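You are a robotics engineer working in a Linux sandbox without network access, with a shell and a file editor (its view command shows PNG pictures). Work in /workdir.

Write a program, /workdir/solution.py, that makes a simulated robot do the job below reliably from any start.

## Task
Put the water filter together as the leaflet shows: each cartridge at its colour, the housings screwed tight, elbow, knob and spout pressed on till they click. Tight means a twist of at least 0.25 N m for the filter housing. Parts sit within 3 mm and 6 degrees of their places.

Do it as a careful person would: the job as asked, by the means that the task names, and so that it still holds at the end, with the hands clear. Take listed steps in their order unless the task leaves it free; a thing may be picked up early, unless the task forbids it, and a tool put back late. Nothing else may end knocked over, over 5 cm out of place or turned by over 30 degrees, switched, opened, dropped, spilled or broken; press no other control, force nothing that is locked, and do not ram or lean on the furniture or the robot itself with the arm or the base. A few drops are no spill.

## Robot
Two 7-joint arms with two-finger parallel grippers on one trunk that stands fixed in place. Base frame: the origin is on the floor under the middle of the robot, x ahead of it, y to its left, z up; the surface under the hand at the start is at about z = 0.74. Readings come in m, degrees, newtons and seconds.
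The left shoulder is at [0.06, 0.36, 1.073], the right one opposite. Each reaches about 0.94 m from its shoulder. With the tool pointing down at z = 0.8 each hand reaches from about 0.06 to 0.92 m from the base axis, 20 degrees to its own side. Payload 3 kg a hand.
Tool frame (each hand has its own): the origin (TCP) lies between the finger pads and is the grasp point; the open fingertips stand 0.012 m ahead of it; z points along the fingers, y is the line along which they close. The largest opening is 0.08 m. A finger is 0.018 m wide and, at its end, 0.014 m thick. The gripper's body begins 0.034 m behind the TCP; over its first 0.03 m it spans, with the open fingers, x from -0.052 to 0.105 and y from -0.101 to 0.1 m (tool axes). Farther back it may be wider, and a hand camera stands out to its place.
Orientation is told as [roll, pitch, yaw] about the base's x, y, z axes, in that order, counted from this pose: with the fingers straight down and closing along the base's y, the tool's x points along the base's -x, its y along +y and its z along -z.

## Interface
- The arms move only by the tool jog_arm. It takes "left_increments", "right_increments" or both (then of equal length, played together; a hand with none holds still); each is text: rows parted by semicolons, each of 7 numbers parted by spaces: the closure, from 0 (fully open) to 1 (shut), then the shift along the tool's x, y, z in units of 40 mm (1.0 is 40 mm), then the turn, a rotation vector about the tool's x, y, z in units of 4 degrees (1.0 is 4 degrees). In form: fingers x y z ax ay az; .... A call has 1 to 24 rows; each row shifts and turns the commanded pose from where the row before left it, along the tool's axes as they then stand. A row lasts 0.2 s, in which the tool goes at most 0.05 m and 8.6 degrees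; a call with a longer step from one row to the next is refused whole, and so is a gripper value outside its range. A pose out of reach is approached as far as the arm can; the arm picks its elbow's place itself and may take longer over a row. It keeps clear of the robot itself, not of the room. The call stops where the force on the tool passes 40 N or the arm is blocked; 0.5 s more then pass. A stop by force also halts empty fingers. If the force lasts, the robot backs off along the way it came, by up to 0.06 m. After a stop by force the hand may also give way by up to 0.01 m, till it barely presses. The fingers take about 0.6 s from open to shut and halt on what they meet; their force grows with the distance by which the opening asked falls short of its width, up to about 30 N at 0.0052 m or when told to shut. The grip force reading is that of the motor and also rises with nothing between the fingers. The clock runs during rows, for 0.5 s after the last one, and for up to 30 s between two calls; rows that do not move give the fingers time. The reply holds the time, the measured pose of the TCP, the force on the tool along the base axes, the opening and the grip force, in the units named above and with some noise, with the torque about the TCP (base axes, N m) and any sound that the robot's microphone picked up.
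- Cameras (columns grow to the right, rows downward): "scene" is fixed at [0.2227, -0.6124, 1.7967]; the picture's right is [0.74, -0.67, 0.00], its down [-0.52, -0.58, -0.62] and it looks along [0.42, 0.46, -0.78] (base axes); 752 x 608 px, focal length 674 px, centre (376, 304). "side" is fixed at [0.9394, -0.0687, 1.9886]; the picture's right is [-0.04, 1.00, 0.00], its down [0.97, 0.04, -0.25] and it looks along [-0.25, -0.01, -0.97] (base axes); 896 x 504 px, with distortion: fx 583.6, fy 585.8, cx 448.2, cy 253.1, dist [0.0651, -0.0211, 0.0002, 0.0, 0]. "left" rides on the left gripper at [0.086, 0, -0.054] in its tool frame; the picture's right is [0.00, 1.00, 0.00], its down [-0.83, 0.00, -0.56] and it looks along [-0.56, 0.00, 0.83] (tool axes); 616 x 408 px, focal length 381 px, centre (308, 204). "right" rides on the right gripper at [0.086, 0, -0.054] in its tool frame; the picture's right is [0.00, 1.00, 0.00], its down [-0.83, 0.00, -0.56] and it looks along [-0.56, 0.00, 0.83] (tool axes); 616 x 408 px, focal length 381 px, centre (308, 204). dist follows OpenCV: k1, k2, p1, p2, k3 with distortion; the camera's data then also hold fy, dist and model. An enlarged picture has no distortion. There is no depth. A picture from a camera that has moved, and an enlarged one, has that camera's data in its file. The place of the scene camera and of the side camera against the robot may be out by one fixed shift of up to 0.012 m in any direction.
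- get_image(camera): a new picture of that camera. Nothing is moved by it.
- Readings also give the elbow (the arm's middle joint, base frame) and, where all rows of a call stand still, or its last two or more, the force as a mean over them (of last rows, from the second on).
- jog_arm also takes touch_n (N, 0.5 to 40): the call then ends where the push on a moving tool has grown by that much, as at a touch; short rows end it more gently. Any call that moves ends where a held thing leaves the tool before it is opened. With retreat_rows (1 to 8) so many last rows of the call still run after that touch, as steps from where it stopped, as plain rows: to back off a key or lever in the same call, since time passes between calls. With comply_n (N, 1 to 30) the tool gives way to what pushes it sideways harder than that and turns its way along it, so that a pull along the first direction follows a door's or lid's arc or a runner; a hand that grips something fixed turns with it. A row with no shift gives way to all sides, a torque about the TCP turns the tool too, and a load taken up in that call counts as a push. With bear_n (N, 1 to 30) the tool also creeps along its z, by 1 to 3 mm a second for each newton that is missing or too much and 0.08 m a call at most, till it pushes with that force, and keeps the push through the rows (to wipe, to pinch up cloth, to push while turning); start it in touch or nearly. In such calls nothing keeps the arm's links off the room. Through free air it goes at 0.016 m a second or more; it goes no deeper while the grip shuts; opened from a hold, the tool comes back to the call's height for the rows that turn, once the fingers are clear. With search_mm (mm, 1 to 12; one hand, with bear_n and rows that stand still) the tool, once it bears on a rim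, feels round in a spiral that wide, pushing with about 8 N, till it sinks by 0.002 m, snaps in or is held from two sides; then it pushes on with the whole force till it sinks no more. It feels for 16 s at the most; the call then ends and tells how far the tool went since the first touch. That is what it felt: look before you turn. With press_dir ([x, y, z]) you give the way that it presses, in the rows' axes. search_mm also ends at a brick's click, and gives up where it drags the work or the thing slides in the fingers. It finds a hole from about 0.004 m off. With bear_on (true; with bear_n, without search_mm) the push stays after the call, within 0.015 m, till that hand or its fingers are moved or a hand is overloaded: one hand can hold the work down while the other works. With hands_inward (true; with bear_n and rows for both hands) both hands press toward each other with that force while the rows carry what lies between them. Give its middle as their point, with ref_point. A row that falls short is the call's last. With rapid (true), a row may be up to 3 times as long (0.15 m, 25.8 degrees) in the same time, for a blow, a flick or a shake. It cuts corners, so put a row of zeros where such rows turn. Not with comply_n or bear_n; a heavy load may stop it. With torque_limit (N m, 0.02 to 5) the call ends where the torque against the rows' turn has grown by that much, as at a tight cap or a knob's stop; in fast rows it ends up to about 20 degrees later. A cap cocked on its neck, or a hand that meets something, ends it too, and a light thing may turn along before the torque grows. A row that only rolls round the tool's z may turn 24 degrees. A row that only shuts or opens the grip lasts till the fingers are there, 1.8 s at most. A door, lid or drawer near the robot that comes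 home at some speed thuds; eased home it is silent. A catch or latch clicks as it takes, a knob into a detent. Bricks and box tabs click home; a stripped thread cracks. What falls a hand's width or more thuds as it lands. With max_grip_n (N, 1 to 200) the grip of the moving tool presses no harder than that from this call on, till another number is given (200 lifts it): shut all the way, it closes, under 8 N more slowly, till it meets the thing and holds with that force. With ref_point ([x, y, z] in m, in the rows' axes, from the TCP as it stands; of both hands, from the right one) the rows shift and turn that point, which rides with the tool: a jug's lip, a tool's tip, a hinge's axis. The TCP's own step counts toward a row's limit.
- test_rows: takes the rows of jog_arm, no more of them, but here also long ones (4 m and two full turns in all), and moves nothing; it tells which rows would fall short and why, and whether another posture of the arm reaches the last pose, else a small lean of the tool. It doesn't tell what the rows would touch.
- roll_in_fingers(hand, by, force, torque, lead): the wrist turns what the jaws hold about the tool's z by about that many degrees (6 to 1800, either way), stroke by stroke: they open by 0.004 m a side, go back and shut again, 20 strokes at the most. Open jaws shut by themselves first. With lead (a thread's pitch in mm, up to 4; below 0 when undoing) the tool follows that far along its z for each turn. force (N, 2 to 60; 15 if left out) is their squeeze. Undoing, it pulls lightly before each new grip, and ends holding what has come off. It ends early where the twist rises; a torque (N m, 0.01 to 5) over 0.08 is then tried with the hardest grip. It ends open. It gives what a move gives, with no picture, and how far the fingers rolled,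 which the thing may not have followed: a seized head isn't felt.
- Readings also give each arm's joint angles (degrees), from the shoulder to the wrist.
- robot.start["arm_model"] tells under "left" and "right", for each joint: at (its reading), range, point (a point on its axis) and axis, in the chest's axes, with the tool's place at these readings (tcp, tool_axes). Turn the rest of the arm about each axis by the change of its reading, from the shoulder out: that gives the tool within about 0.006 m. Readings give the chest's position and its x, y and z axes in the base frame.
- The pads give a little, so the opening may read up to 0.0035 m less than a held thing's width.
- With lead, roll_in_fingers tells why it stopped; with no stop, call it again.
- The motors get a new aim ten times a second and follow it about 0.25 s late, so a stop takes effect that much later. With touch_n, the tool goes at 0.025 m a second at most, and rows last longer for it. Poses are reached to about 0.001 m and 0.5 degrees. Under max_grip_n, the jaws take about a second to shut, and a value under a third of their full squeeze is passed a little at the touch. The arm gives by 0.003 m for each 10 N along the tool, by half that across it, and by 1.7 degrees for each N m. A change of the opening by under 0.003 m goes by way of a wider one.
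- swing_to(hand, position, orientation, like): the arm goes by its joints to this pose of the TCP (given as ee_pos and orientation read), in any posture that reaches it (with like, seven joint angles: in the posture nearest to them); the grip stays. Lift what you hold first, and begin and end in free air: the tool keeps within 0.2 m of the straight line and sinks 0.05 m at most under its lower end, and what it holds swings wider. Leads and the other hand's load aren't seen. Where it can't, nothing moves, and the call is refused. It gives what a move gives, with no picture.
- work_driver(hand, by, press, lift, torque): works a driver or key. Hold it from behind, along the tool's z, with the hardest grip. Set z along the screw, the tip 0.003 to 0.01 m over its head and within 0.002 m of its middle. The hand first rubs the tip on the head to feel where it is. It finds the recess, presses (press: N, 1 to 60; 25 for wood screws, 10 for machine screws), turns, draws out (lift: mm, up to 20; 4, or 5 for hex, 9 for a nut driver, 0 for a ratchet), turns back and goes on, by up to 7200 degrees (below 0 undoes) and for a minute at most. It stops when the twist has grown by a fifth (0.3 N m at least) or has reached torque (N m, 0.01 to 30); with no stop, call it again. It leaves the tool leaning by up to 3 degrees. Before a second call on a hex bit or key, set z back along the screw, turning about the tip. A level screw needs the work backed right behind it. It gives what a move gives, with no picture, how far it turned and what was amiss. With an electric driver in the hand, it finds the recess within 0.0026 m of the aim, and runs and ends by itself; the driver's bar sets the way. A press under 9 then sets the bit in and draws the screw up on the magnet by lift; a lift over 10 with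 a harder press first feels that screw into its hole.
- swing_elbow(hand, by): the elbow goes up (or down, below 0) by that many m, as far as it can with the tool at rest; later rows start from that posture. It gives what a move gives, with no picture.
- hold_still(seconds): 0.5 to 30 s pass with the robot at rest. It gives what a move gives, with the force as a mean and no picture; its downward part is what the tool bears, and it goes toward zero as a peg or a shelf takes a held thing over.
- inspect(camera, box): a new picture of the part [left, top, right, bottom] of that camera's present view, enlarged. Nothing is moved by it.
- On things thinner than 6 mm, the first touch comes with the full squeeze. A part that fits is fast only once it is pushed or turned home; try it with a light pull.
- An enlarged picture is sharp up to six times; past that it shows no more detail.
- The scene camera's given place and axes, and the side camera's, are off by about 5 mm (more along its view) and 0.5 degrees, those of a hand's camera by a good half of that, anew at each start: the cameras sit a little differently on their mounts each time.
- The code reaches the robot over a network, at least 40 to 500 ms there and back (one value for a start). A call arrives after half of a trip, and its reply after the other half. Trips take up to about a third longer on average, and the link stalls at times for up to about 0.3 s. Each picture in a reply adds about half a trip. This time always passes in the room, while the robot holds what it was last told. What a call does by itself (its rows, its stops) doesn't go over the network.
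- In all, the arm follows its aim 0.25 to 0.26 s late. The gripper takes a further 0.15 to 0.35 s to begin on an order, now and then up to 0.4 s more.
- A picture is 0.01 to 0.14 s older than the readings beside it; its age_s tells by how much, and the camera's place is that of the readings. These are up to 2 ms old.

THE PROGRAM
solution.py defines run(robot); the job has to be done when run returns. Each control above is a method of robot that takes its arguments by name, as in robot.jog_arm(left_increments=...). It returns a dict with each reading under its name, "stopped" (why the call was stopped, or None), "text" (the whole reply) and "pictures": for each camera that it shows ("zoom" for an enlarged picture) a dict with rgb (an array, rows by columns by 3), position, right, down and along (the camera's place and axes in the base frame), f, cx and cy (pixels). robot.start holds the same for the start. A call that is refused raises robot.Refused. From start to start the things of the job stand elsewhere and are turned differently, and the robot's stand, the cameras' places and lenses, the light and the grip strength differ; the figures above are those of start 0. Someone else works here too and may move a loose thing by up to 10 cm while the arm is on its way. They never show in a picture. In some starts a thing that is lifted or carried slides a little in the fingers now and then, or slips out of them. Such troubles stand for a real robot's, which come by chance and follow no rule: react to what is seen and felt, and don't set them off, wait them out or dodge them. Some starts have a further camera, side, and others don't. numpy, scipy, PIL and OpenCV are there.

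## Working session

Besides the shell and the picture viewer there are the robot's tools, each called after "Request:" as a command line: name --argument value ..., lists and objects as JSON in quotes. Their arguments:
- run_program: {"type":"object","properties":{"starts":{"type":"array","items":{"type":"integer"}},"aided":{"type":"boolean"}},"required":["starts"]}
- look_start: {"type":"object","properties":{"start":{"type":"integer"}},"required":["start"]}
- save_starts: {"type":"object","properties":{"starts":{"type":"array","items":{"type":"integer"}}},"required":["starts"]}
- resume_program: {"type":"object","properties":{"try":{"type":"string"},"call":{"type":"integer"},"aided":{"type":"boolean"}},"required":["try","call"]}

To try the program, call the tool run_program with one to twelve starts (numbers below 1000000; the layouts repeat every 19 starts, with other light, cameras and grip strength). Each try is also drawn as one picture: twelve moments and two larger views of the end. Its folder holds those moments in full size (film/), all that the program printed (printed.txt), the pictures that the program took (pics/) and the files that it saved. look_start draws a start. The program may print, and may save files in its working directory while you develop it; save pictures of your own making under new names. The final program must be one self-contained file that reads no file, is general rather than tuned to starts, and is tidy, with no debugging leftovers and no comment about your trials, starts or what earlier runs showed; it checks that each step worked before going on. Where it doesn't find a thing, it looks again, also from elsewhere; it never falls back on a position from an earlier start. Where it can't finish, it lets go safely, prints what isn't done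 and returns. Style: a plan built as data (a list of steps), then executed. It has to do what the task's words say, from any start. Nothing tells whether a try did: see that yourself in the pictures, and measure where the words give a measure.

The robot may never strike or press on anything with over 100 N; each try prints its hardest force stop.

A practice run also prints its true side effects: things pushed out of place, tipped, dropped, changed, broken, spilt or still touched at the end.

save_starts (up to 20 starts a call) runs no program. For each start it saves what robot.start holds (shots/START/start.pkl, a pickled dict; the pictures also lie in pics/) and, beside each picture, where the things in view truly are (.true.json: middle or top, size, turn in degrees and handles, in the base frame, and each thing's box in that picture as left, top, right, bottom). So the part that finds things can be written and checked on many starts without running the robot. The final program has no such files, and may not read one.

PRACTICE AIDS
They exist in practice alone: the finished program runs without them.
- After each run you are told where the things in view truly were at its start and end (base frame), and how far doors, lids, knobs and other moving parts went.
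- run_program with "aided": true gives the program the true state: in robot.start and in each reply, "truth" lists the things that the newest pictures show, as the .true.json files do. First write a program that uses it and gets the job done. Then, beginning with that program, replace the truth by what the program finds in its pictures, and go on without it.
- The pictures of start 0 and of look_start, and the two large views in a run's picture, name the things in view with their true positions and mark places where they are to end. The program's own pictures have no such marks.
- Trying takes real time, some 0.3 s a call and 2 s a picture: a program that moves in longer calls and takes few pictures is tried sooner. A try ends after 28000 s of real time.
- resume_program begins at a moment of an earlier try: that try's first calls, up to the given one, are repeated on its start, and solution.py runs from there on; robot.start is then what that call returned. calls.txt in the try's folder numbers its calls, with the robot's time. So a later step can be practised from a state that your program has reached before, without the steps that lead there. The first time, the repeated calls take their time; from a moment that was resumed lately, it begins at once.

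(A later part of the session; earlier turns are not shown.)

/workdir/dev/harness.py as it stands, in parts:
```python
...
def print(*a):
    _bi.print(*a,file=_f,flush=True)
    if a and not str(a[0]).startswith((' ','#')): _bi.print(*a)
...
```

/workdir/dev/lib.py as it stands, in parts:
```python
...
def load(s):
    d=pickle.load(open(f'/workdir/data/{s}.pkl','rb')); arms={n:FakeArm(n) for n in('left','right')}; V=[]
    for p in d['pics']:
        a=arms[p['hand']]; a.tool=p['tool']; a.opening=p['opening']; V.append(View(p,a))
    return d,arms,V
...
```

```bash
cd /workdir; grep -h "^# STEP\|^# END" runs/017_start2/log.txt | cut -c1-110; dev/lg 017_start2 7 | sed -n '44,135p' | cut -c1-170
```

```text
# STEP 0 sealing ring over the white neck at call 48 real 165s cpu 37s
# STEP 1 sealing ring over the black neck at call 83 real 245s cpu 42s
# STEP 2 sealing ring over the blue neck at call 118 real 313s cpu 47s
# STEP 3 white cartridge at its colour at call 153 real 377s cpu 52s
# STEP 4 black cartridge at its colour at call 189 real 455s cpu 57s
# STEP 5 blue cartridge at its colour at call 223 real 522s cpu 61s
# STEP 6 housing screwed tight over the white cartridge at call 281 real 705s cpu 69s
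# STEP 7 housing screwed tight over the black cartridge at call 797 real 2372s cpu 78s
# END real 12028s cpu 107s pics 157
 832 get_image right pic 104
# base True [0.3 0. -0.1] 0.22 sup 0.79 err [-0. 1.9 17.1] tilt 0.1/0 hd 0/-90.0
 833 inspect right [0.0,28.0,474.0,342.0] pic 105
# watch housing [694.3 129.3 787.4] err [0.2 0.2 -0.9] tilt 0.1/0 hd 30/57.0
# carried housing (array([0.1,0.2,47. ]),True)
 834 t1108 r (16,0.00) [347.5 -397.6 1124. ] [0.2,-0.1,0.2] F [-0.3,-0.7,0.2] M [-0.02,0.0,0.0] w 0.08 
 835 t1108 r (1,0.00) [350.4 -401.3 1124.1] [0.1,0.0,-0.3] F [0.6,-0.6,0.0] M [0.01,-0.03,0.0] w 0.08 
 836 t1113 l (15,0.00) [696. 131.4 933.3] [0.1,0.1,110.5] F [-0.1,-0.5,0.3] M [0.04,0.01,0.0] w 0.08 
 837 get_image left pic 106
# base True [-0.7 -0.1 0. ] 0.32 sup 0.72 err [-0.7 1.8 17.1] tilt 0.1/0 hd 0/-90.0
 838 t1116 l (3,0.00) [692.1 129.3 931.3] [0.1,0.1,110.0] F [-0.03,-0.22,-0.04] M [0.0,-0.01,-0.01] w 0.08 
 839 t1117 l (3,0.15) [694. 129.2 928.1] [0.1,0.1,110.4] F [-0.06,-0.01,0.23] M [-0.01,0.01,0.02] w 0.0677 
 840 t1119 l (1,0.15) {touch_n: 8} [692.5 127.5 898.6] [0.1,0.1,110.4] F [0.1,0.0,0.2] M [-0.01,0.0,0.0] w 0.0677 
 841 t1120 l (1,0.15) {touch_n: 8} [694.3 128.9 894.5] [0.1,0.2,110.4] F [-0.8,-0.4,-0.1] M [-0.01,-0.02,-0.02] w 0.0677 
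 842 t1121 l (1,0.15) {touch_n: 8} [694.2 128.8 890.1] [0.1,0.2,110.4] F [-0.6,0.4,0.6] M [-0.01,0.0,-0.03] w 0.0677 
 843 t1122 l (1,0.15) {touch_n: 8} [693.9 129.8 887.7] [0.1,0.2,110.4] F [-0.3,-0.2,0.5] M [0.0,0.01,0.01] w 0.0677 
 844 t1124 l (1,1.00) {max_grip_n: 8} [693.9 129.2 887.5] [0.2,0.0,110.4] F [-0.56,-0.39,0.05] M [-0.03,0.03,-0.03] w 0.0556 
 845 t1128 l (15,1.00) {rapid: True,torque_limit: 0.12} [694.3 128.7 885.7] [0.0,0.1,169.6] F [4.8,-4.4,-0.5] M [0.07,0.02,-0.07] w 0.0541 
 846 t1129 l (1,0.15) [694.4 128.6 885.7] [0.0,0.1,169.5] F [0.1,-0.07,-0.08] M [0.01,-0.02,0.0] w 0.0681 
 847 t1132 l (13,0.15) {rapid: True} [692.8 129.9 885.1] [0.0,0.0,111.2] F [0.4,0.4,-0.4] M [0.02,0.02,0.0] w 0.0681 
 848 t1133 l (1,0.15) [692.9 129.9 885.2] [0.0,0.1,110.5] F [-0.8,-0.2,0.5] M [0.01,0.02,-0.04] w 0.0681 
 849 t1135 l (1,1.00) {max_grip_n: 8} [693.7 129.7 884.6] [0.0,0.1,110.5] F [0.18,0.24,0.2] M [0.0,0.02,-0.01] w 0.0544 
 850 t1139 l (15,1.00) {rapid: True,torque_limit: 0.12} [693.5 129.1 882.3] [0.0,0.4,169.9] F [4.3,-0.7,-0.1] M [0.06,-0.04,-0.03] w 0.0543 
 851 t1141 l (1,0.15) [693.5 129. 882.3] [0.0,0.4,169.9] F [0.31,-0.05,-0.12] M [0.03,-0.02,-0.04] w 0.0684 
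 852 t1144 l (13,0.15) {rapid: True} [694.6 130.7 882.1] [0.5,0.6,111.4] F [0.4,0.0,0.0] M [-0.05,-0.02,-0.01] w 0.0684 
 853 t1145 l (1,0.15) [692.5 129.7 882.3] [0.0,0.0,110.5] F [-0.3,0.9,-0.4] M [0.01,0.0,0.02] w 0.0684 
 854 t1147 l (1,1.00) {max_grip_n: 8} [693.6 129.9 882.4] [-0.1,0.1,110.0] F [1.23,0.06,-0.15] M [0.0,0.02,0.0] w 0.0541 
 855 t1151 l (15,1.00) {rapid: True,torque_limit: 0.12} [692.7 129.2 879.9] [-0.3,0.2,169.7] F [4.9,-1.2,0.7] M [-0.05,-0.09,0.04] w 0.0542 
 856 t1152 l (1,0.15) [692.7 129.2 879.8] [-0.3,0.2,169.5] F [0.12,0.08,-0.01] M [-0.04,0.01,-0.02] w 0.068 
 857 t1156 l (13,0.15) {rapid: True} [691.9 130.5 878.9] [-0.3,0.4,111.3] F [0.1,-0.3,0.2] M [0.01,0.0,-0.03] w 0.068 
 858 t1157 l (1,0.15) [693. 128.7 879.8] [0.3,-0.2,109.9] F [-1.1,-0.1,0.7] M [0.05,-0.01,0.0] w 0.068 
 859 t1159 l (1,1.00) {max_grip_n: 8} [693.6 129.5 879.7] [0.2,-0.2,109.9] F [0.19,-0.11,0.0] M [0.12,-0.24,0.07] w 0.0542 
 860 t1162 l (15,1.00) {rapid: True,torque_limit: 0.12} [693.9 126.1 879. ] [0.0,-0.5,-88.3] F [3.3,-4.2,0.1] M [-0.02,0.19,0.04] w 0.0558 [r12 the torque grew by the amo
 861 t1163 l (1,1.00) {max_grip_n: 20} [693.9 126.2 879. ] [0.0,-0.5,-88.8] F [2.14,-2.84,0.11] M [0.09,-0.06,0.04] w 0.0558 
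 862 t1164 l (1,1.00) [693.8 126.2 879. ] [0.0,-0.3,-90.4] F [4.8,-4.7,-0.9] M [0.09,-0.07,0.04] w 0.0558 
 863 t1165 hold_ l {seconds: 0.5} [693.8 126.2 879. ] [0.0,-0.4,-90.5] F [3.96,-5.56,0.19] M [0.07,-0.05,-0.01] w 0.0558 
 864 t1167 hold_ l {seconds: 0.5} [693.8 126.2 879. ] [0.0,-0.4,-90.5] F [4.2,-5.08,-0.02] M [0.0,0.06,-0.04] w 0.0558 
 865 t1168 hold_ l {seconds: 0.5} [693.8 126.2 879. ] [0.0,-0.4,-90.5] F [4.0,-5.23,-0.06] M [-0.01,0.08,0.0] w 0.0558 
 866 t1169 l (1,1.00) [693.7 126.2 879. ] [0.0,-0.4,-91.9] F [2.5,-3.3,0.7] M [0.06,0.25,-0.03] w 0.0558 
 867 t1170 hold_ l {seconds: 0.5} [693.7 126.2 879. ] [0.0,-0.5,-91.9] F [1.66,-3.39,-0.37] M [0.06,0.41,-0.07] w 0.0558 
 868 t1171 hold_ l {seconds: 0.5} [693.7 126.2 879. ] [0.0,-0.5,-91.9] F [1.8,-3.38,0.49] M [-0.06,-0.08,-0.01] w 0.0558 
 869 t1172 hold_ l {seconds: 0.5} [693.7 126.2 879. ] [0.0,-0.5,-91.9] F [1.55,-3.48,0.2] M [-0.02,-0.08,0.06] w 0.0558 
 870 t1173 l (1,1.00) [693.6 126.2 879. ] [0.0,-0.5,-93.9] F [-1.9,-4.0,0.4] M [0.05,0.19,-0.02] w 0.0558 
 871 t1174 hold_ l {seconds: 0.5} [693.6 126.3 879. ] [0.0,-0.5,-94.0] F [-0.77,-3.22,0.16] M [-0.06,-0.36,0.06] w 0.0558 
 872 t1175 hold_ l {seconds: 0.5} [693.6 126.3 879. ] [0.0,-0.5,-94.0] F [-0.56,-3.36,-0.12] M [0.04,0.39,-0.04] w 0.0558 
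 873 t1177 hold_ l {seconds: 0.5} [693.6 126.3 879. ] [0.0,-0.5,-94.0] F [-0.73,-3.69,0.38] M [0.05,0.35,-0.07] w 0.0558 
 874 t1178 l (1,1.00) [693.5 126.3 879. ] [0.0,-0.4,-95.5] F [3.5,-2.5,-0.3] M [0.07,0.36,0.02] w 0.0558 
 875 t1179 hold_ l {seconds: 0.5} [693.5 126.3 879. ] [0.0,-0.5,-95.6] F [2.03,-2.78,0.07] M [0.11,0.17,-0.02] w 0.0558 
 876 t1180 hold_ l {seconds: 0.5} [693.5 126.3 879. ] [0.0,-0.5,-95.7] F [2.38,-2.86,0.02] M [0.06,0.41,-0.04] w 0.0558 
 877 t1181 hold_ l {seconds: 0.5} [693.5 126.3 879. ] [0.0,-0.5,-95.7] F [2.3,-3.15,0.19] M [-0.07,-0.2,0.03] w 0.0558 
 878 t1183 l (1,0.15) [693.2 128.4 879.3] [0.2,-0.3,-95.5] F [0.73,-0.93,-0.32] M [0.02,-0.01,0.02] w 0.068 
 879 t1185 l (9,0.15) {rapid: True} [693.9 129.7 878.6] [0.1,-0.5,110.5] F [-0.9,0.5,0.3] M [0.01,-0.03,0.01] w 0.068 
 880 t1186 l (1,0.15) [694.2 128.8 878.6] [0.2,-0.4,110.2] F [-0.2,-0.3,0.3] M [0.02,-0.01,0.0] w 0.068 
 881 t1188 l (1,1.00) {max_grip_n: 8} [693.9 128.6 878.5] [0.1,-0.1,110.1] F [-0.11,-0.2,0.09] M [0.03,-0.04,0.01] w 0.0557 
 882 t1189 l (15,1.00) {rapid: True,torque_limit: 0.12} [693.7 129.8 878.7] [-0.1,-0.1,92.4] F [-0.1,-1.0,-0.4] M [0.04,0.15,0.07] w 0.0549 [r2 the torque grew by the amo
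 883 t1191 l (1,1.00) {max_grip_n: 20} [693.7 129.8 878.7] [-0.1,-0.1,92.5] F [-0.24,-0.3,0.37] M [0.08,0.36,0.03] w 0.0548 
 884 t1191 l (1,1.00) [693.7 129.8 878.7] [-0.1,-0.1,91.3] F [0.1,0.1,-0.2] M [-0.05,-0.37,0.41] w 0.0548 
 885 t1193 hold_ l {seconds: 0.5} [693.7 129.8 878.7] [-0.1,-0.1,91.0] F [-0.25,-0.03,0.39] M [0.08,0.33,0.31] w 0.0549 
 886 t1194 hold_ l {seconds: 0.5} [693.7 129.8 878.7] [-0.1,-0.1,90.9] F [0.09,0.06,0.62] M [0.09,0.4,0.26] w 0.0549 
 887 t1195 hold_ l {seconds: 0.5} [693.7 129.8 878.7] [-0.1,-0.1,90.8] F [-0.19,0.08,0.18] M [-0.13,-0.41,0.27] w 0.0549 
 888 t1196 l (1,1.00) [693.7 129.8 878.6] [0.0,-0.1,89.9] F [-1.1,-1.0,2.6] M [0.02,0.16,0.52] w 0.0549 
 889 t1197 hold_ l {seconds: 0.5} [693.7 129.8 878.6] [-0.1,-0.1,89.6] F [-0.23,0.02,2.4] M [0.06,0.01,0.45] w 0.0549 
 890 t1198 hold_ l {seconds: 0.5} [693.7 129.8 878.6] [-0.1,-0.1,89.4] F [-0.03,0.03,2.56] M [0.08,0.37,0.32] w 0.0549 
 891 t1200 hold_ l {seconds: 0.5} [693.7 129.8 878.5] [-0.1,-0.1,89.3] F [-0.17,0.2,2.68] M [-0.09,-0.03,0.28] w 0.0549 
 892 t1200 l (1,1.00) [693.7 130.2 878.5] [-0.2,0.0,88.0] F [3.4,1.4,2.2] M [0.03,0.19,0.52] w 0.0547 
 893 t1202 hold_ l {seconds: 0.5} [693.7 130.2 878.4] [-0.3,-0.1,87.7] F [2.52,1.4,2.31] M [-0.04,-0.36,0.35] w 0.0547 
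 894 t1203 hold_ l {seconds: 0.5} [693.7 130.2 878.3] [-0.3,-0.1,87.5] F [2.85,1.44,1.97] M [0.01,0.09,0.32] w 0.0547 
 895 t1204 hold_ l {seconds: 0.5} [693.7 130.2 878.3] [-0.3,-0.1,87.5] F [2.82,1.68,2.17] M [0.12,0.27,0.27] w 0.0547 
 896 t1205 l (1,1.00) [693.7 129.9 878.3] [-0.3,-0.1,86.3] F [2.5,1.2,1.9] M [-0.04,0.15,0.48] w 0.0553 
 897 t1206 hold_ l {seconds: 0.5} [693.7 130. 878.2] [-0.4,-0.1,85.9] F [4.09,0.78,0.76] M [0.12,0.33,0.41] w 0.0553 
 898 t1207 hold_ l {seconds: 0.5} [693.7 130. 878.2] [-0.4,-0.1,85.8] F [3.8,0.93,0.77] M [-0.06,-0.21,0.31] w 0.0554 
 899 t1208 hold_ l {seconds: 0.5} [693.7 130. 878.2] [-0.3,-0.1,85.7] F [4.44,0.81,0.83] M [0.04,0.23,0.19] w 0.0554 
 900 t1209 l (1,1.00) [693.8 130.3 878.3] [0.0,-0.4,84.0] F [1.9,1.7,1.8] M [0.1,0.04,0.43] w 0.0553 
 901 t1210 hold_ l {seconds: 0.5} [693.8 130.3 878.3] [-0.1,-0.3,83.9] F [1.89,2.53,2.52] M [0.07,0.03,0.31] w 0.0553 
 902 t1212 hold_ l {seconds: 0.5} [693.8 130.3 878.2] [-0.2,-0.3,83.8] F [1.35,2.48,2.66] M [0.12,0.38,0.28] w 0.0553 
 903 t1213 hold_ l {seconds: 0.5} [693.8 130.3 878.2] [-0.2,-0.2,83.7] F [1.6,2.4,2.65] M [-0.08,-0.3,0.29] w 0.0553 
 904 t1214 l (1,1.00) [693.8 129.7 878.2] [-0.1,-0.2,82.1] F [1.5,1.9,1.5] M [0.03,0.12,0.42] w 0.0555 
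 905 t1215 hold_ l {seconds: 0.5} [693.8 129.7 878.2] [-0.1,-0.2,82.0] F [1.97,2.22,1.32] M [-0.01,-0.03,0.2] w 0.0555 
 906 t1217 hold_ l {seconds: 0.5} [693.8 129.7 878.2] [-0.1,-0.2,82.0] F [2.44,2.7,0.89] M [-0.13,-0.39,0.19] w 0.0555 
 907 t1218 hold_ l {seconds: 0.5} [693.9 129.8 878.3] [-0.1,-0.2,82.0] F [2.34,2.87,0.78] M [-0.06,-0.25,0.22] w 0.0555 
 908 t1219 l (1,1.00) [693.9 128.9 878.2] [0.0,-0.2,80.7] F [1.0,1.2,-0.1] M [-0.06,-0.07,0.54] w 0.0556 
 909 t1220 hold_ l {seconds: 0.5} [693.9 128.9 878.2] [0.0,-0.2,80.4] F [0.38,-0.03,1.0] M [0.05,0.34,0.37] w 0.0556 
 910 t1221 hold_ l {seconds: 0.5} [693.9 128.9 878.2] [0.0,-0.2,80.2] F [-0.05,0.18,1.01] M [0.11,0.25,0.29] w 0.0556 
 911 t1222 hold_ l {seconds: 0.5} [693.9 128.9 878.2] [0.0,-0.2,80.1] F [-0.3,0.36,0.63] M [0.1,0.23,0.29] w 0.0556 
 912 t1223 l (1,1.00) [693.9 129. 878.2] [0.0,-0.2,78.9] F [0.7,-0.3,0.2] M [0.07,0.08,0.48] w 0.0557 
 913 t1224 hold_ l {seconds: 0.5} [693.9 129.1 878.2] [0.0,-0.2,78.6] F [0.0,0.05,0.31] M [-0.04,-0.29,0.36] w 0.0557 
 914 t1226 hold_ l {seconds: 0.5} [693.9 129.1 878.1] [0.0,-0.2,78.5] F [0.06,0.5,0.45] M [-0.14,-0.37,0.22] w 0.0557 
 915 t1227 hold_ l {seconds: 0.5} [693.9 129.1 878.1] [0.0,-0.2,78.4] F [0.05,0.38,0.52] M [0.13,0.43,0.16] w 0.0557 
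 916 t1228 l (1,1.00) [693.9 129.1 878.1] [0.0,-0.2,76.8] F [-0.7,-0.9,0.0] M [-0.03,-0.06,0.42] w 0.0557 
 917 t1229 hold_ l {seconds: 0.5} [694. 129.2 878.1] [0.0,-0.2,76.5] F [-0.21,0.63,0.61] M [0.13,0.38,0.27] w 0.0557 
 918 t1230 hold_ l {seconds: 0.5} [694. 129.2 878.1] [0.0,-0.2,76.4] F [-0.12,0.6,0.67] M [-0.11,-0.37,0.18] w 0.0557 
 919 t1231 hold_ l {seconds: 0.5} [694. 129.2 878.1] [0.0,-0.2,76.3] F [0.18,0.57,0.44] M [-0.09,-0.48,0.15] w 0.0557 
```

```bash
cd /workdir; cat > dev/t_tight.py <<'E'
import sys,pickle
for r in sys.argv[1:]:
    st,tape=pickle.load(open(f'/workdir/runs/{r}/tape.pkl','rb')); out=[]; cur=None; n=0; strokes=0
    for i,(name,k,rep) in enumerate(tape):
        h=k.get('hand') or ('left' if 'left_increments' in k else 'right')
        if k.get('torque_limit'): strokes+=1; last=(rep[h+'_moment'][2],bool(rep['stopped']),k[h+'_increments'].count(';')+1)
        if k.get('max_grip_n') in(20,30): cur=[]; n+=1; i0=i; continue
        if cur is not None:
            if name=='hold_still': cur[-1].append(rep[h+'_moment'][2])
            elif name=='jog_arm' and k[h+'_increments'].startswith('1.0'): cur.append([rep[h+'_moment'][2]])
            else:
                if n<=9: print(r[4:],i0,'s',strokes,last,' '.join('%d/%d'%(100*c[0],100*sorted(c[1:] or [0])[len(c[1:])//2]) for c in cur))
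                cur=None; strokes=0
E
python dev/t_tight.py 017_start{2,3,5,6,9,11}; for s in 3 5 6 9 11; do grep -h "^# END" runs/017_start$s/log.txt; done
```

```text
start2 341 s 4 (-0.04, True, 15) 2/0 6/2 6/2 22/1 39/1 48/1 51/2 67/-1 32/-1 49/-1
start2 387 s 1 (0.02, True, 15) 52/-1 47/3 51/-2 49/-1 43/2 37/1 40/1 37/1 33/2 22/0
start2 433 s 1 (-0.1, True, 15) 56/1 53/1 46/1 40/1 49/0 42/0 40/-1 28/-1 36/0
start2 475 s 1 (-0.03, True, 15) 71/-1 51/3 56/1 47/2 45/0 45/-2 38/-1 36/-1 30/2
start2 533 s 1 (0.09, True, 15) 66/2 56/-2 56/-1 44/-1 44/-1 42/-2 46/1 35/1 40/0
start2 575 s 1 (0.0, True, 15) 67/-1 43/-1 53/1 46/0 46/1 32/0 32/1 38/2 28/2 25/0
start2 621 s 1 (0.08, True, 15) 51/-2 50/1 38/0 49/0 41/0 42/0 28/-1 24/1 24/0
start2 663 s 1 (0.07, True, 15) 47/-1 54/0 59/1 48/1 28/2 40/-2 36/-1 32/1 21/-1
start2 705 s 1 (0.0, True, 15) 66/1 64/0 51/1 39/1 37/-1 45/1 31/-1 31/0 30/-2
start3 580 s 4 (-0.01, True, 15) 65/-1 82/2 87/0
start3 662 s 4 (-0.06, True, 15) 70/1
start3 900 s 4 (0.05, True, 15) 24/11 42/21 52/39 61/40 54/39 56/48
start5 316 s 4 (0.05, True, 15) 11/-1 15/0 26/-1 33/0 49/-2 42/0 33/1 42/-1 54/-2 36/1
start5 362 s 1 (-0.04, True, 15) 53/1 39/-1 44/-1 39/0
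start5 384 s 1 (-0.08, True, 15) 38/-1 53/0 47/-1 28/0
start5 406 s 1 (0.03, True, 15) 57/0 42/3 46/0 40/-2
start5 444 s 1 (-0.12, True, 15) 59/0 53/0 45/0 44/1 35/0 28/1 33/0
start5 478 s 1 (-0.16, True, 15) 40/0 51/0 40/-1 38/1 35/2
start5 504 s 1 (-0.02, True, 15) 70/1 61/-1 50/0 27/0 53/1 37/1
start5 534 s 1 (-0.08, True, 15) 61/0
start5 612 s 4 (-0.02, True, 15) 74/-1
start6 344 s 4 (-0.19, True, 15) 22/0 14/-1 40/1 31/0 87/-1
start6 432 s 4 (-0.07, True, 15) 91/68
start9 314 s 4 (-0.1, True, 15) 15/-1 27/0 32/1 35/0 41/0 28/0 18/1 22/0 62/-1 74/0
start9 360 s 1 (0.05, True, 15) 3/-1 10/-1 5/0 25/4 35/-1
start9 386 s 1 (0.08, True, 15) 4/2 5/0 28/0 37/1 38/2 50/0 54/-3 53/1 35/0 36/2
start9 432 s 1 (-0.1, True, 15) 69/1 59/0 77/0
start9 513 s 4 (0.01, True, 15) 4/2 4/0 4/-2 6/0
start9 535 s 1 (-0.03, True, 15) 4/-2 -2/2 -1/1 -2/2
start9 557 s 1 (-0.01, True, 15) 4/-1 5/-2 -4/-1 7/0
start9 579 s 1 (-0.05, True, 15) 3/-1 -1/-1 2/0 7/0
start9 615 s 1 (-0.01, True, 15) 0/-1 5/0 15/-1 24/2 38/1 38/-1 35/0 40/0 38/0 17/0
start11 355 s 4 (-0.04, True, 15) 27/0 80/0 77/0
start11 435 s 4 (0.08, True, 15) 57/53
start11 505 s 4 (-0.15, True, 15) 38/6 43/15 66/6 83/30 99/60 103/30 73/8 80/33 79/27 63/45
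start11 551 s 1 (-0.01, True, 15) 27/-11 17/-5 14/-31 27/56 89/36 31/66
# END real 2948s cpu 176s pics 270
# END real 3948s cpu 186s pics 272
# END real 1600s cpu 108s pics 149
# END real 2403s cpu 128s pics 157
# END real 3482s cpu 209s pics 292
```

```bash
cd /workdir; dev/lg 017_start6 8 | grep -v "^ [0-9]* \(get_image\|inspect\)" | cut -c1-200 | sed -E 's/ M \[[^]]*\]//' | head -150 | awk '/^#|^[a-z]/ || NR<0 {print; next} {c++; if (/stop|TOUCH|block|left the|swing|force/) print}' | head -70
```

```text
# STEP 8 housing screwed tight over the blue cartridge at call 444 real 1173s cpu 82s
# LEG housing [737.7 -535.4 766.4] tilt 90 -> home right p0 a-60 t32 r105/-69 c1.2
# watch housing [726.2 -482.4 768.8] err [-0.5 0.1 1.9] tilt 89.9/90 hd -78/-168.0
 451 t626 r (3,0.15) [747.6 -605.8 815.6] [-11.1,-25.3,105.7] F [-1.1,-0.6,0.2] w 0.0748 [r2 the force on the tool passed its limit at 42 N (the readings are from after the]
 452 t627 r (1,0.15) {touch_n: 8} [748. -605.3 815.8] [-11.5,-26.0,106.0] F [-1.9,0.9,3.9] w 0.0699 ["r1 TOUCH
housing screwed tight over the blue cartridge: reaching: r1 the force on the tool changed by as much as was asked
# LEG housing [737.5 -534.9 768.9] tilt 90 -> home right p0 a60 t31 r-75/111 c1.8
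# watch housing [725.7 -482. 768.5] err [-0.8 0.4 1.4] tilt 90.2/90 hd -78/-168.0
# load housing dtool [-1.4 0.8 0. ] [-0. -0.7 0.3] sup 0.72 err [0.3 -2.2 0.2] tilt 0.5/0 hd 101/-35.0
# base False [0. 0. 0.] 0.52 sup 0.00 err [-0. 1.8 18. ] tilt 0.1/0 hd 1/-90.0
 475 t668 r (17,1.00) [505.7 -100.9 1134.2] [0.0,1.2,0.0] F [0.3,-0.7,-0.1] w 0.0001 [heard: thud,r17 the held thing left the tool
housing screwed tight over the blue cartridge: the housing slipped out
# LEG housing [418.7 -69.5 768.4] tilt 90 -> home right p0 a45 t46 r166/121 c2.0
# watch housing [468.7 -85.3 770.4] err [-0.5 1. 2.7] tilt 89.7/90 hd 162/-108.0
# load housing dtool [-1.4 0.6 2.3] [-0.1 -1.3 0.4] sup 0.64 err [0.8 -2. -0.1] tilt 1.3/0 hd 110/-149.0
# base False [0. 0. 0.] 0.52 sup 0.00 err [-0. 1.8 18. ] tilt 0.1/0 hd 1/-90.0
housing screwed tight over the blue cartridge: the base is not to be seen
# load housing dtool [-3.6 -0.1 3. ] [0.1 -2.1 -0.3] sup 0.63 err [0.7 0.5 1.4] tilt 87.8/88 hd 40/130.0
 510 t726 r (2,1.00) {touch_n: 3} [454. -130.9 772.1] [15.2,46.9,51.4] F [-0.8,-0.1,1.4] w 0.0554 ["r2 TOUCH
# LEG housing [415.3 -159. 768.9] tilt 91 -> home right p0 a-60 t31 r-140/-69 c1.1
# watch housing [373.9 -193.6 768.3] err [-1.3 0.4 0.8] tilt 89.5/90 hd 41/131.0
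 533 t762 r (3,1.00) {touch_n: 15} [451.6 -128.1 806.8] [-0.2,-29.1,-139.2] F [2.1,1.0,4.3] w 0.0002 ["r3 TOUCH
housing screwed tight over the blue cartridge: the housing slipped out
 543 t780 swing r {by: 0.030146418214062942} [335.6 -103.1 1016.4] [0.0,4.9,-33.4] F [-1.0,1.0,0.3] w 0.0798 
# LEG housing [419.5 -173.5 767.8] tilt 90 -> home right p0 a-60 t32 r-120/-69 c1.1
# watch housing [394.2 -220.4 767.8] err [-0.2 0.3 1.1] tilt 89.7/90 hd 63/153.0
# load housing dtool [-3.7 0. -6.9] [0. -12.9 0. ] sup 0.67 err [4.6 -9.3 -1.7] tilt 12.4/0 hd 120/-137.0
# base True [-1. 0.7 -0. ] 0.83 sup 0.76 err [-1. 2.5 18. ] tilt 0.1/0 hd 1/-90.0
 566 t821 r (10,1.00) [752. -119.7 922.2] [-0.6,72.9,-69.5] F [0.6,0.4,-0.1] w 0.0 [r9 the held thing left the tool
housing screwed tight over the blue cartridge: the housing slipped out
# base True [0.8 -0.8 -0.1] 0.52 sup 0.75 err [-0.2 1.7 17.9] tilt 0.1/0 hd 1/-90.0
# LEG housing [568.3 -60.3 768.9] tilt 90 -> home left p0 a-60 t31 r7/-150 c1.6
 580 t848 swing l {by: 0.04864810174847056} [493.3 -19.1 917.2] [11.6,-28.9,3.6] F [0.7,0.4,0.3] w 0.0801 
# watch housing [620.5 -52.4 769.8] err [-0.6 0. 1.9] tilt 89.9/90 hd -171/99.0
# load housing dtool [-1.2 -0.1 -1.4] [0. -3.4 0.1] sup 0.61 err [-3.9 -2.6 0.7] tilt 3.3/1 hd 41/-69.0
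# base True [-0.6 -0.4 -0. ] 0.93 sup 0.75 err [-0.8 1.3 17.9] tilt 0.1/0 hd 1/-90.0
# load housing dtool [-0. -0. -0.] [0. -0.1 0. ] sup 0.59 err [-4.1 -2. 0.6] tilt 0.1/2 hd 41/-68.0
# base False [0. 0. 0.] 0.93 sup 0.00 err [-0.8 1.3 17.9] tilt 0.1/0 hd 1/-90.0
 602 t876 l (2,1.00) {touch_n: 3} [740.5 -109.3 894.6] [0.0,63.6,-149.3] F [-0.3,-0.5,-0.4] w 0.0545 ["r2 TOUCH
```

View /workdir/runs/017_start6/film.png

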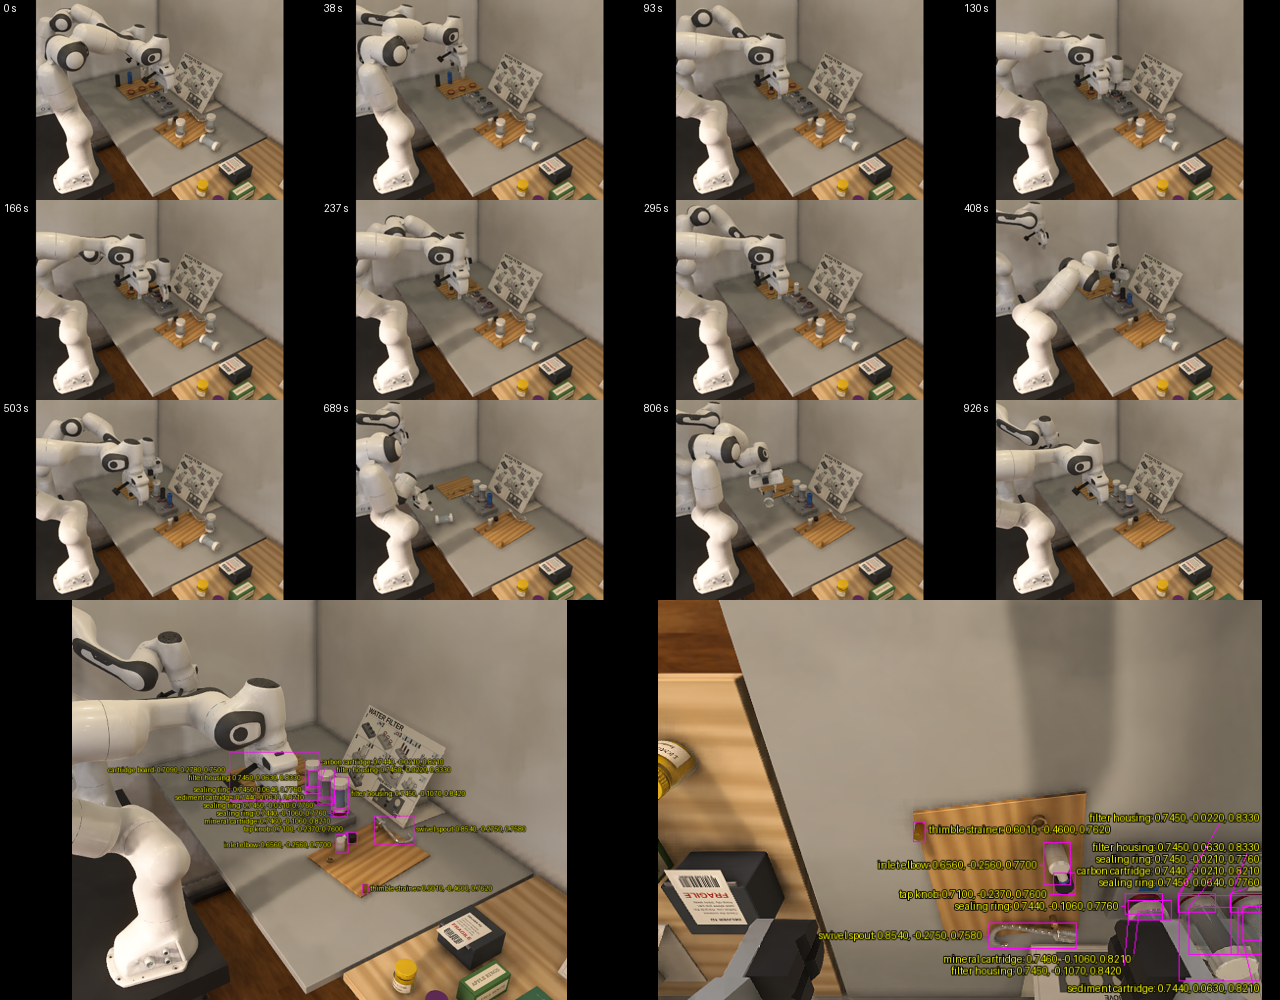

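```bash
cd /workdir; cat > dev/jt.py <<'E'
import sys,pickle,numpy as np
np.set_printoptions(precision=0,suppress=True,linewidth=200)
st,tape=pickle.load(open(f'/workdir/runs/{sys.argv[1]}/tape.pkl','rb')); off=pickle.load(open(f'/workdir/runs/{sys.argv[1]}/events.pkl','rb'))[0]
for i in range(int(sys.argv[2]),int(sys.argv[3])+1):
    name,k,r=tape[i-1-off]
    if 'camera' in k: continue
    h=k.get('hand') or ('left' if 'left_increments' in k else 'right')
    print(i,name[:5],h[0],k.get(h+'_increments','').count(';')+1,np.array(r[h+'_ee_pos'])*1e3,np.array(r[h+'_orientation']),'J',np.array(r[h+'_joint angles']),'E',np.array(r[h+'_elbow'])*1e3,(r['stopped'] or '')[:int(sys.argv[4]) if len(sys.argv)>4 else 70].replace('stopped in row','r'))
E
python dev/jt.py 017_start6 445 453 400; python dev/jt.py 017_start6 603 628; grep -n "blocked" runs/017_start11/log.txt | head -3 | cut -c1-50;  grep -n "blocked" runs/017_start3/log.txt | cut -c1-30
```

```text
445 jog_a r 16 [ 690. -614.  915.] [-12. -30. 108.] J [ -33.   41.    5.   82.   27.   73. -145.] E [ 287. -500. 1256.] 
448 jog_a r 3 [ 743. -605.  919.] [-12. -30. 108.] J [ -31.   50.    6.   66.   25.   78. -140.] E [ 320. -504. 1210.] 
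449 jog_a r 12 [ 747. -604.  816.] [-11. -26. 106.] J [ -29.   58.    6.   68.   25.   66. -142.] E [ 332. -505. 1174.] 
451 jog_a r 3 [ 748. -606.  816.] [-11. -25. 106.] J [ -29.   57.    5.   69.   24.   65. -141.] E [ 335. -503. 1178.] r 2 (right hand): the force on the tool passed its limit at 42 N (the readings are from after the stop); the commanded pose is now the measured one
452 jog_a r 1 [ 748. -605.  816.] [-12. -26. 106.] J [ -29.   57.    6.   68.   24.   65. -142.] E [ 335. -505. 1174.] r 1 (right hand): the force on the tool changed by as much as was asked; the commanded pose now lies on the row's line, as far along as the tool got
453 hold_ r 1 [ 747. -606.  817.] [-11. -26. 106.] J [ -30.   58.    6.   68.   24.   66. -142.] E [ 335. -506. 1172.] 
604 jog_a l 4 [ 740. -109.  918.] [   0.   64. -149.] J [-114.  -67.  140.   62.  -35.   52.  -77.] E [ 237.   93. 1140.] 
606 jog_a l 1 [ 741. -109.  914.] [   0.   64. -149.] J [-114.  -68.  140.   61.  -35.   52.  -77.] E [ 238.   91. 1130.] 
607 jog_a l 1 [ 740. -110.  909.] [   0.   64. -149.] J [-114.  -68.  140.   60.  -34.   52.  -77.] E [ 246.   94. 1130.] 
608 jog_a l 1 [ 741. -110.  904.] [   0.   64. -148.] J [-114.  -69.  140.   60.  -34.   52.  -76.] E [ 242.   92. 1128.] 
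609 jog_a l 1 [ 741. -109.  899.] [   0.   64. -149.] J [-115.  -70.  140.   59.  -34.   52.  -76.] E [ 239.   92. 1123.] 
610 jog_a l 1 [ 741. -109.  895.] [   0.   64. -149.] J [-115.  -70.  140.   59.  -34.   52.  -76.] E [ 238.   94. 1119.] 
611 jog_a l 2 [ 741. -110.  895.] [   0.   64. -149.] J [-115.  -70.  140.   59.  -34.   52.  -76.] E [ 243.   94. 1122.] r 2 (left hand): the force on the tool changed by as much
612 jog_a l 2 [ 738. -111.  888.] [   1.   64. -148.] J [-114.  -71.  139.   59.  -33.   52.  -75.] E [ 238.   91. 1118.] r 2 (left hand): it sank and bears again, or is held from
614 jog_a l 1 [ 738. -111.  888.] [   1.   64. -148.] J [-114.  -71.  139.   59.  -33.   52.  -75.] E [ 237.   90. 1118.] 
615 jog_a l 1 [ 738. -111.  886.] [   1.   64. -148.] J [-114.  -71.  139.   59.  -33.   52.  -75.] E [ 237.   90. 1118.] 
616 jog_a l 4 [ 703. -132.  906.] [   1.   64. -148.] J [-109.  -68.  138.   64.  -33.   53.  -74.] E [ 214.   81. 1136.] 
617 jog_a l 3 [ 703. -132.  906.] [   1.   64. -148.] J [-109.  -68.  138.   64.  -33.   53.  -74.] E [ 214.   81. 1136.] 
619 jog_a l 1 [ 702. -133.  924.] [   1.   64. -148.] J [-108.  -66.  138.   65.  -33.   54.  -75.] E [ 208.   81. 1145.] 
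620 jog_a l 3 [670. -81. 924.] [   1.   64. -148.] J [-100.  -56.  134.   87.  -40.   45.  -68.] E [ 170.   82. 1204.] 
621 swing l 1 [671. -81. 924.] [   1.   64. -148.] J [-117.  -47.  158.   85.  -62.   56.  -60.] E [ 218.  120. 1231.] 
624 jog_a l 22 [ 458.  235. 1054.] [ 22.  -4. -51.] J [-113.   36.  139.  151.  -52.   58.    7.] E [  57.  510. 1364.] r 16 (left hand): the arm was blocked (forearm on somethi
625 jog_a l 8 [ 451.  240. 1055.] [ 21.  -4. -49.] J [-114.   38.  140.  152.  -51.   59.    8.] E [  51.  517. 1361.] r 2 (left hand): the arm was blocked (forearm on somethin
626 jog_a l 8 [ 447.  243. 1055.] [ 20.  -4. -48.] J [-119.   37.  143.  152.  -48.   58.    7.] E [  35.  505. 1366.] r 2 (left hand): the arm was blocked (forearm on somethin
627 jog_a l 8 [ 440.  253. 1059.] [ 19.  -5. -46.] J [-123.   38.  146.  153.  -45.   58.    7.] E [  18.  502. 1363.] r 2 (left hand): the arm was blocked (forearm on somethin
628 jog_a l 8 [ 434.  261. 1062.] [ 18.  -5. -43.] J [-126.   40.  148.  154.  -43.   58.    6.] E [   9.  506. 1361.] r 2 (left hand): the arm was blocked (forearm on somethin
285:   215 t356 jog_a l (24, '0.00')  [ 384.6  336
286:black cartridge at its colour: crossing: stopp
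288:   216 t357 jog_a l (16, '0.00')  [ 385.5  334
993:   776 t1210 jog_a l (9, '
994:housing screwed tight over
996:   777 t1213 jog_a l (4, '
997:housing screwed tight over
999:   778 t1216 jog_a l (4, '
1000:housing screwed tight ove
1400:   1079 t1634 jog_a l (3,
1401:parking: crossing: stoppe
```

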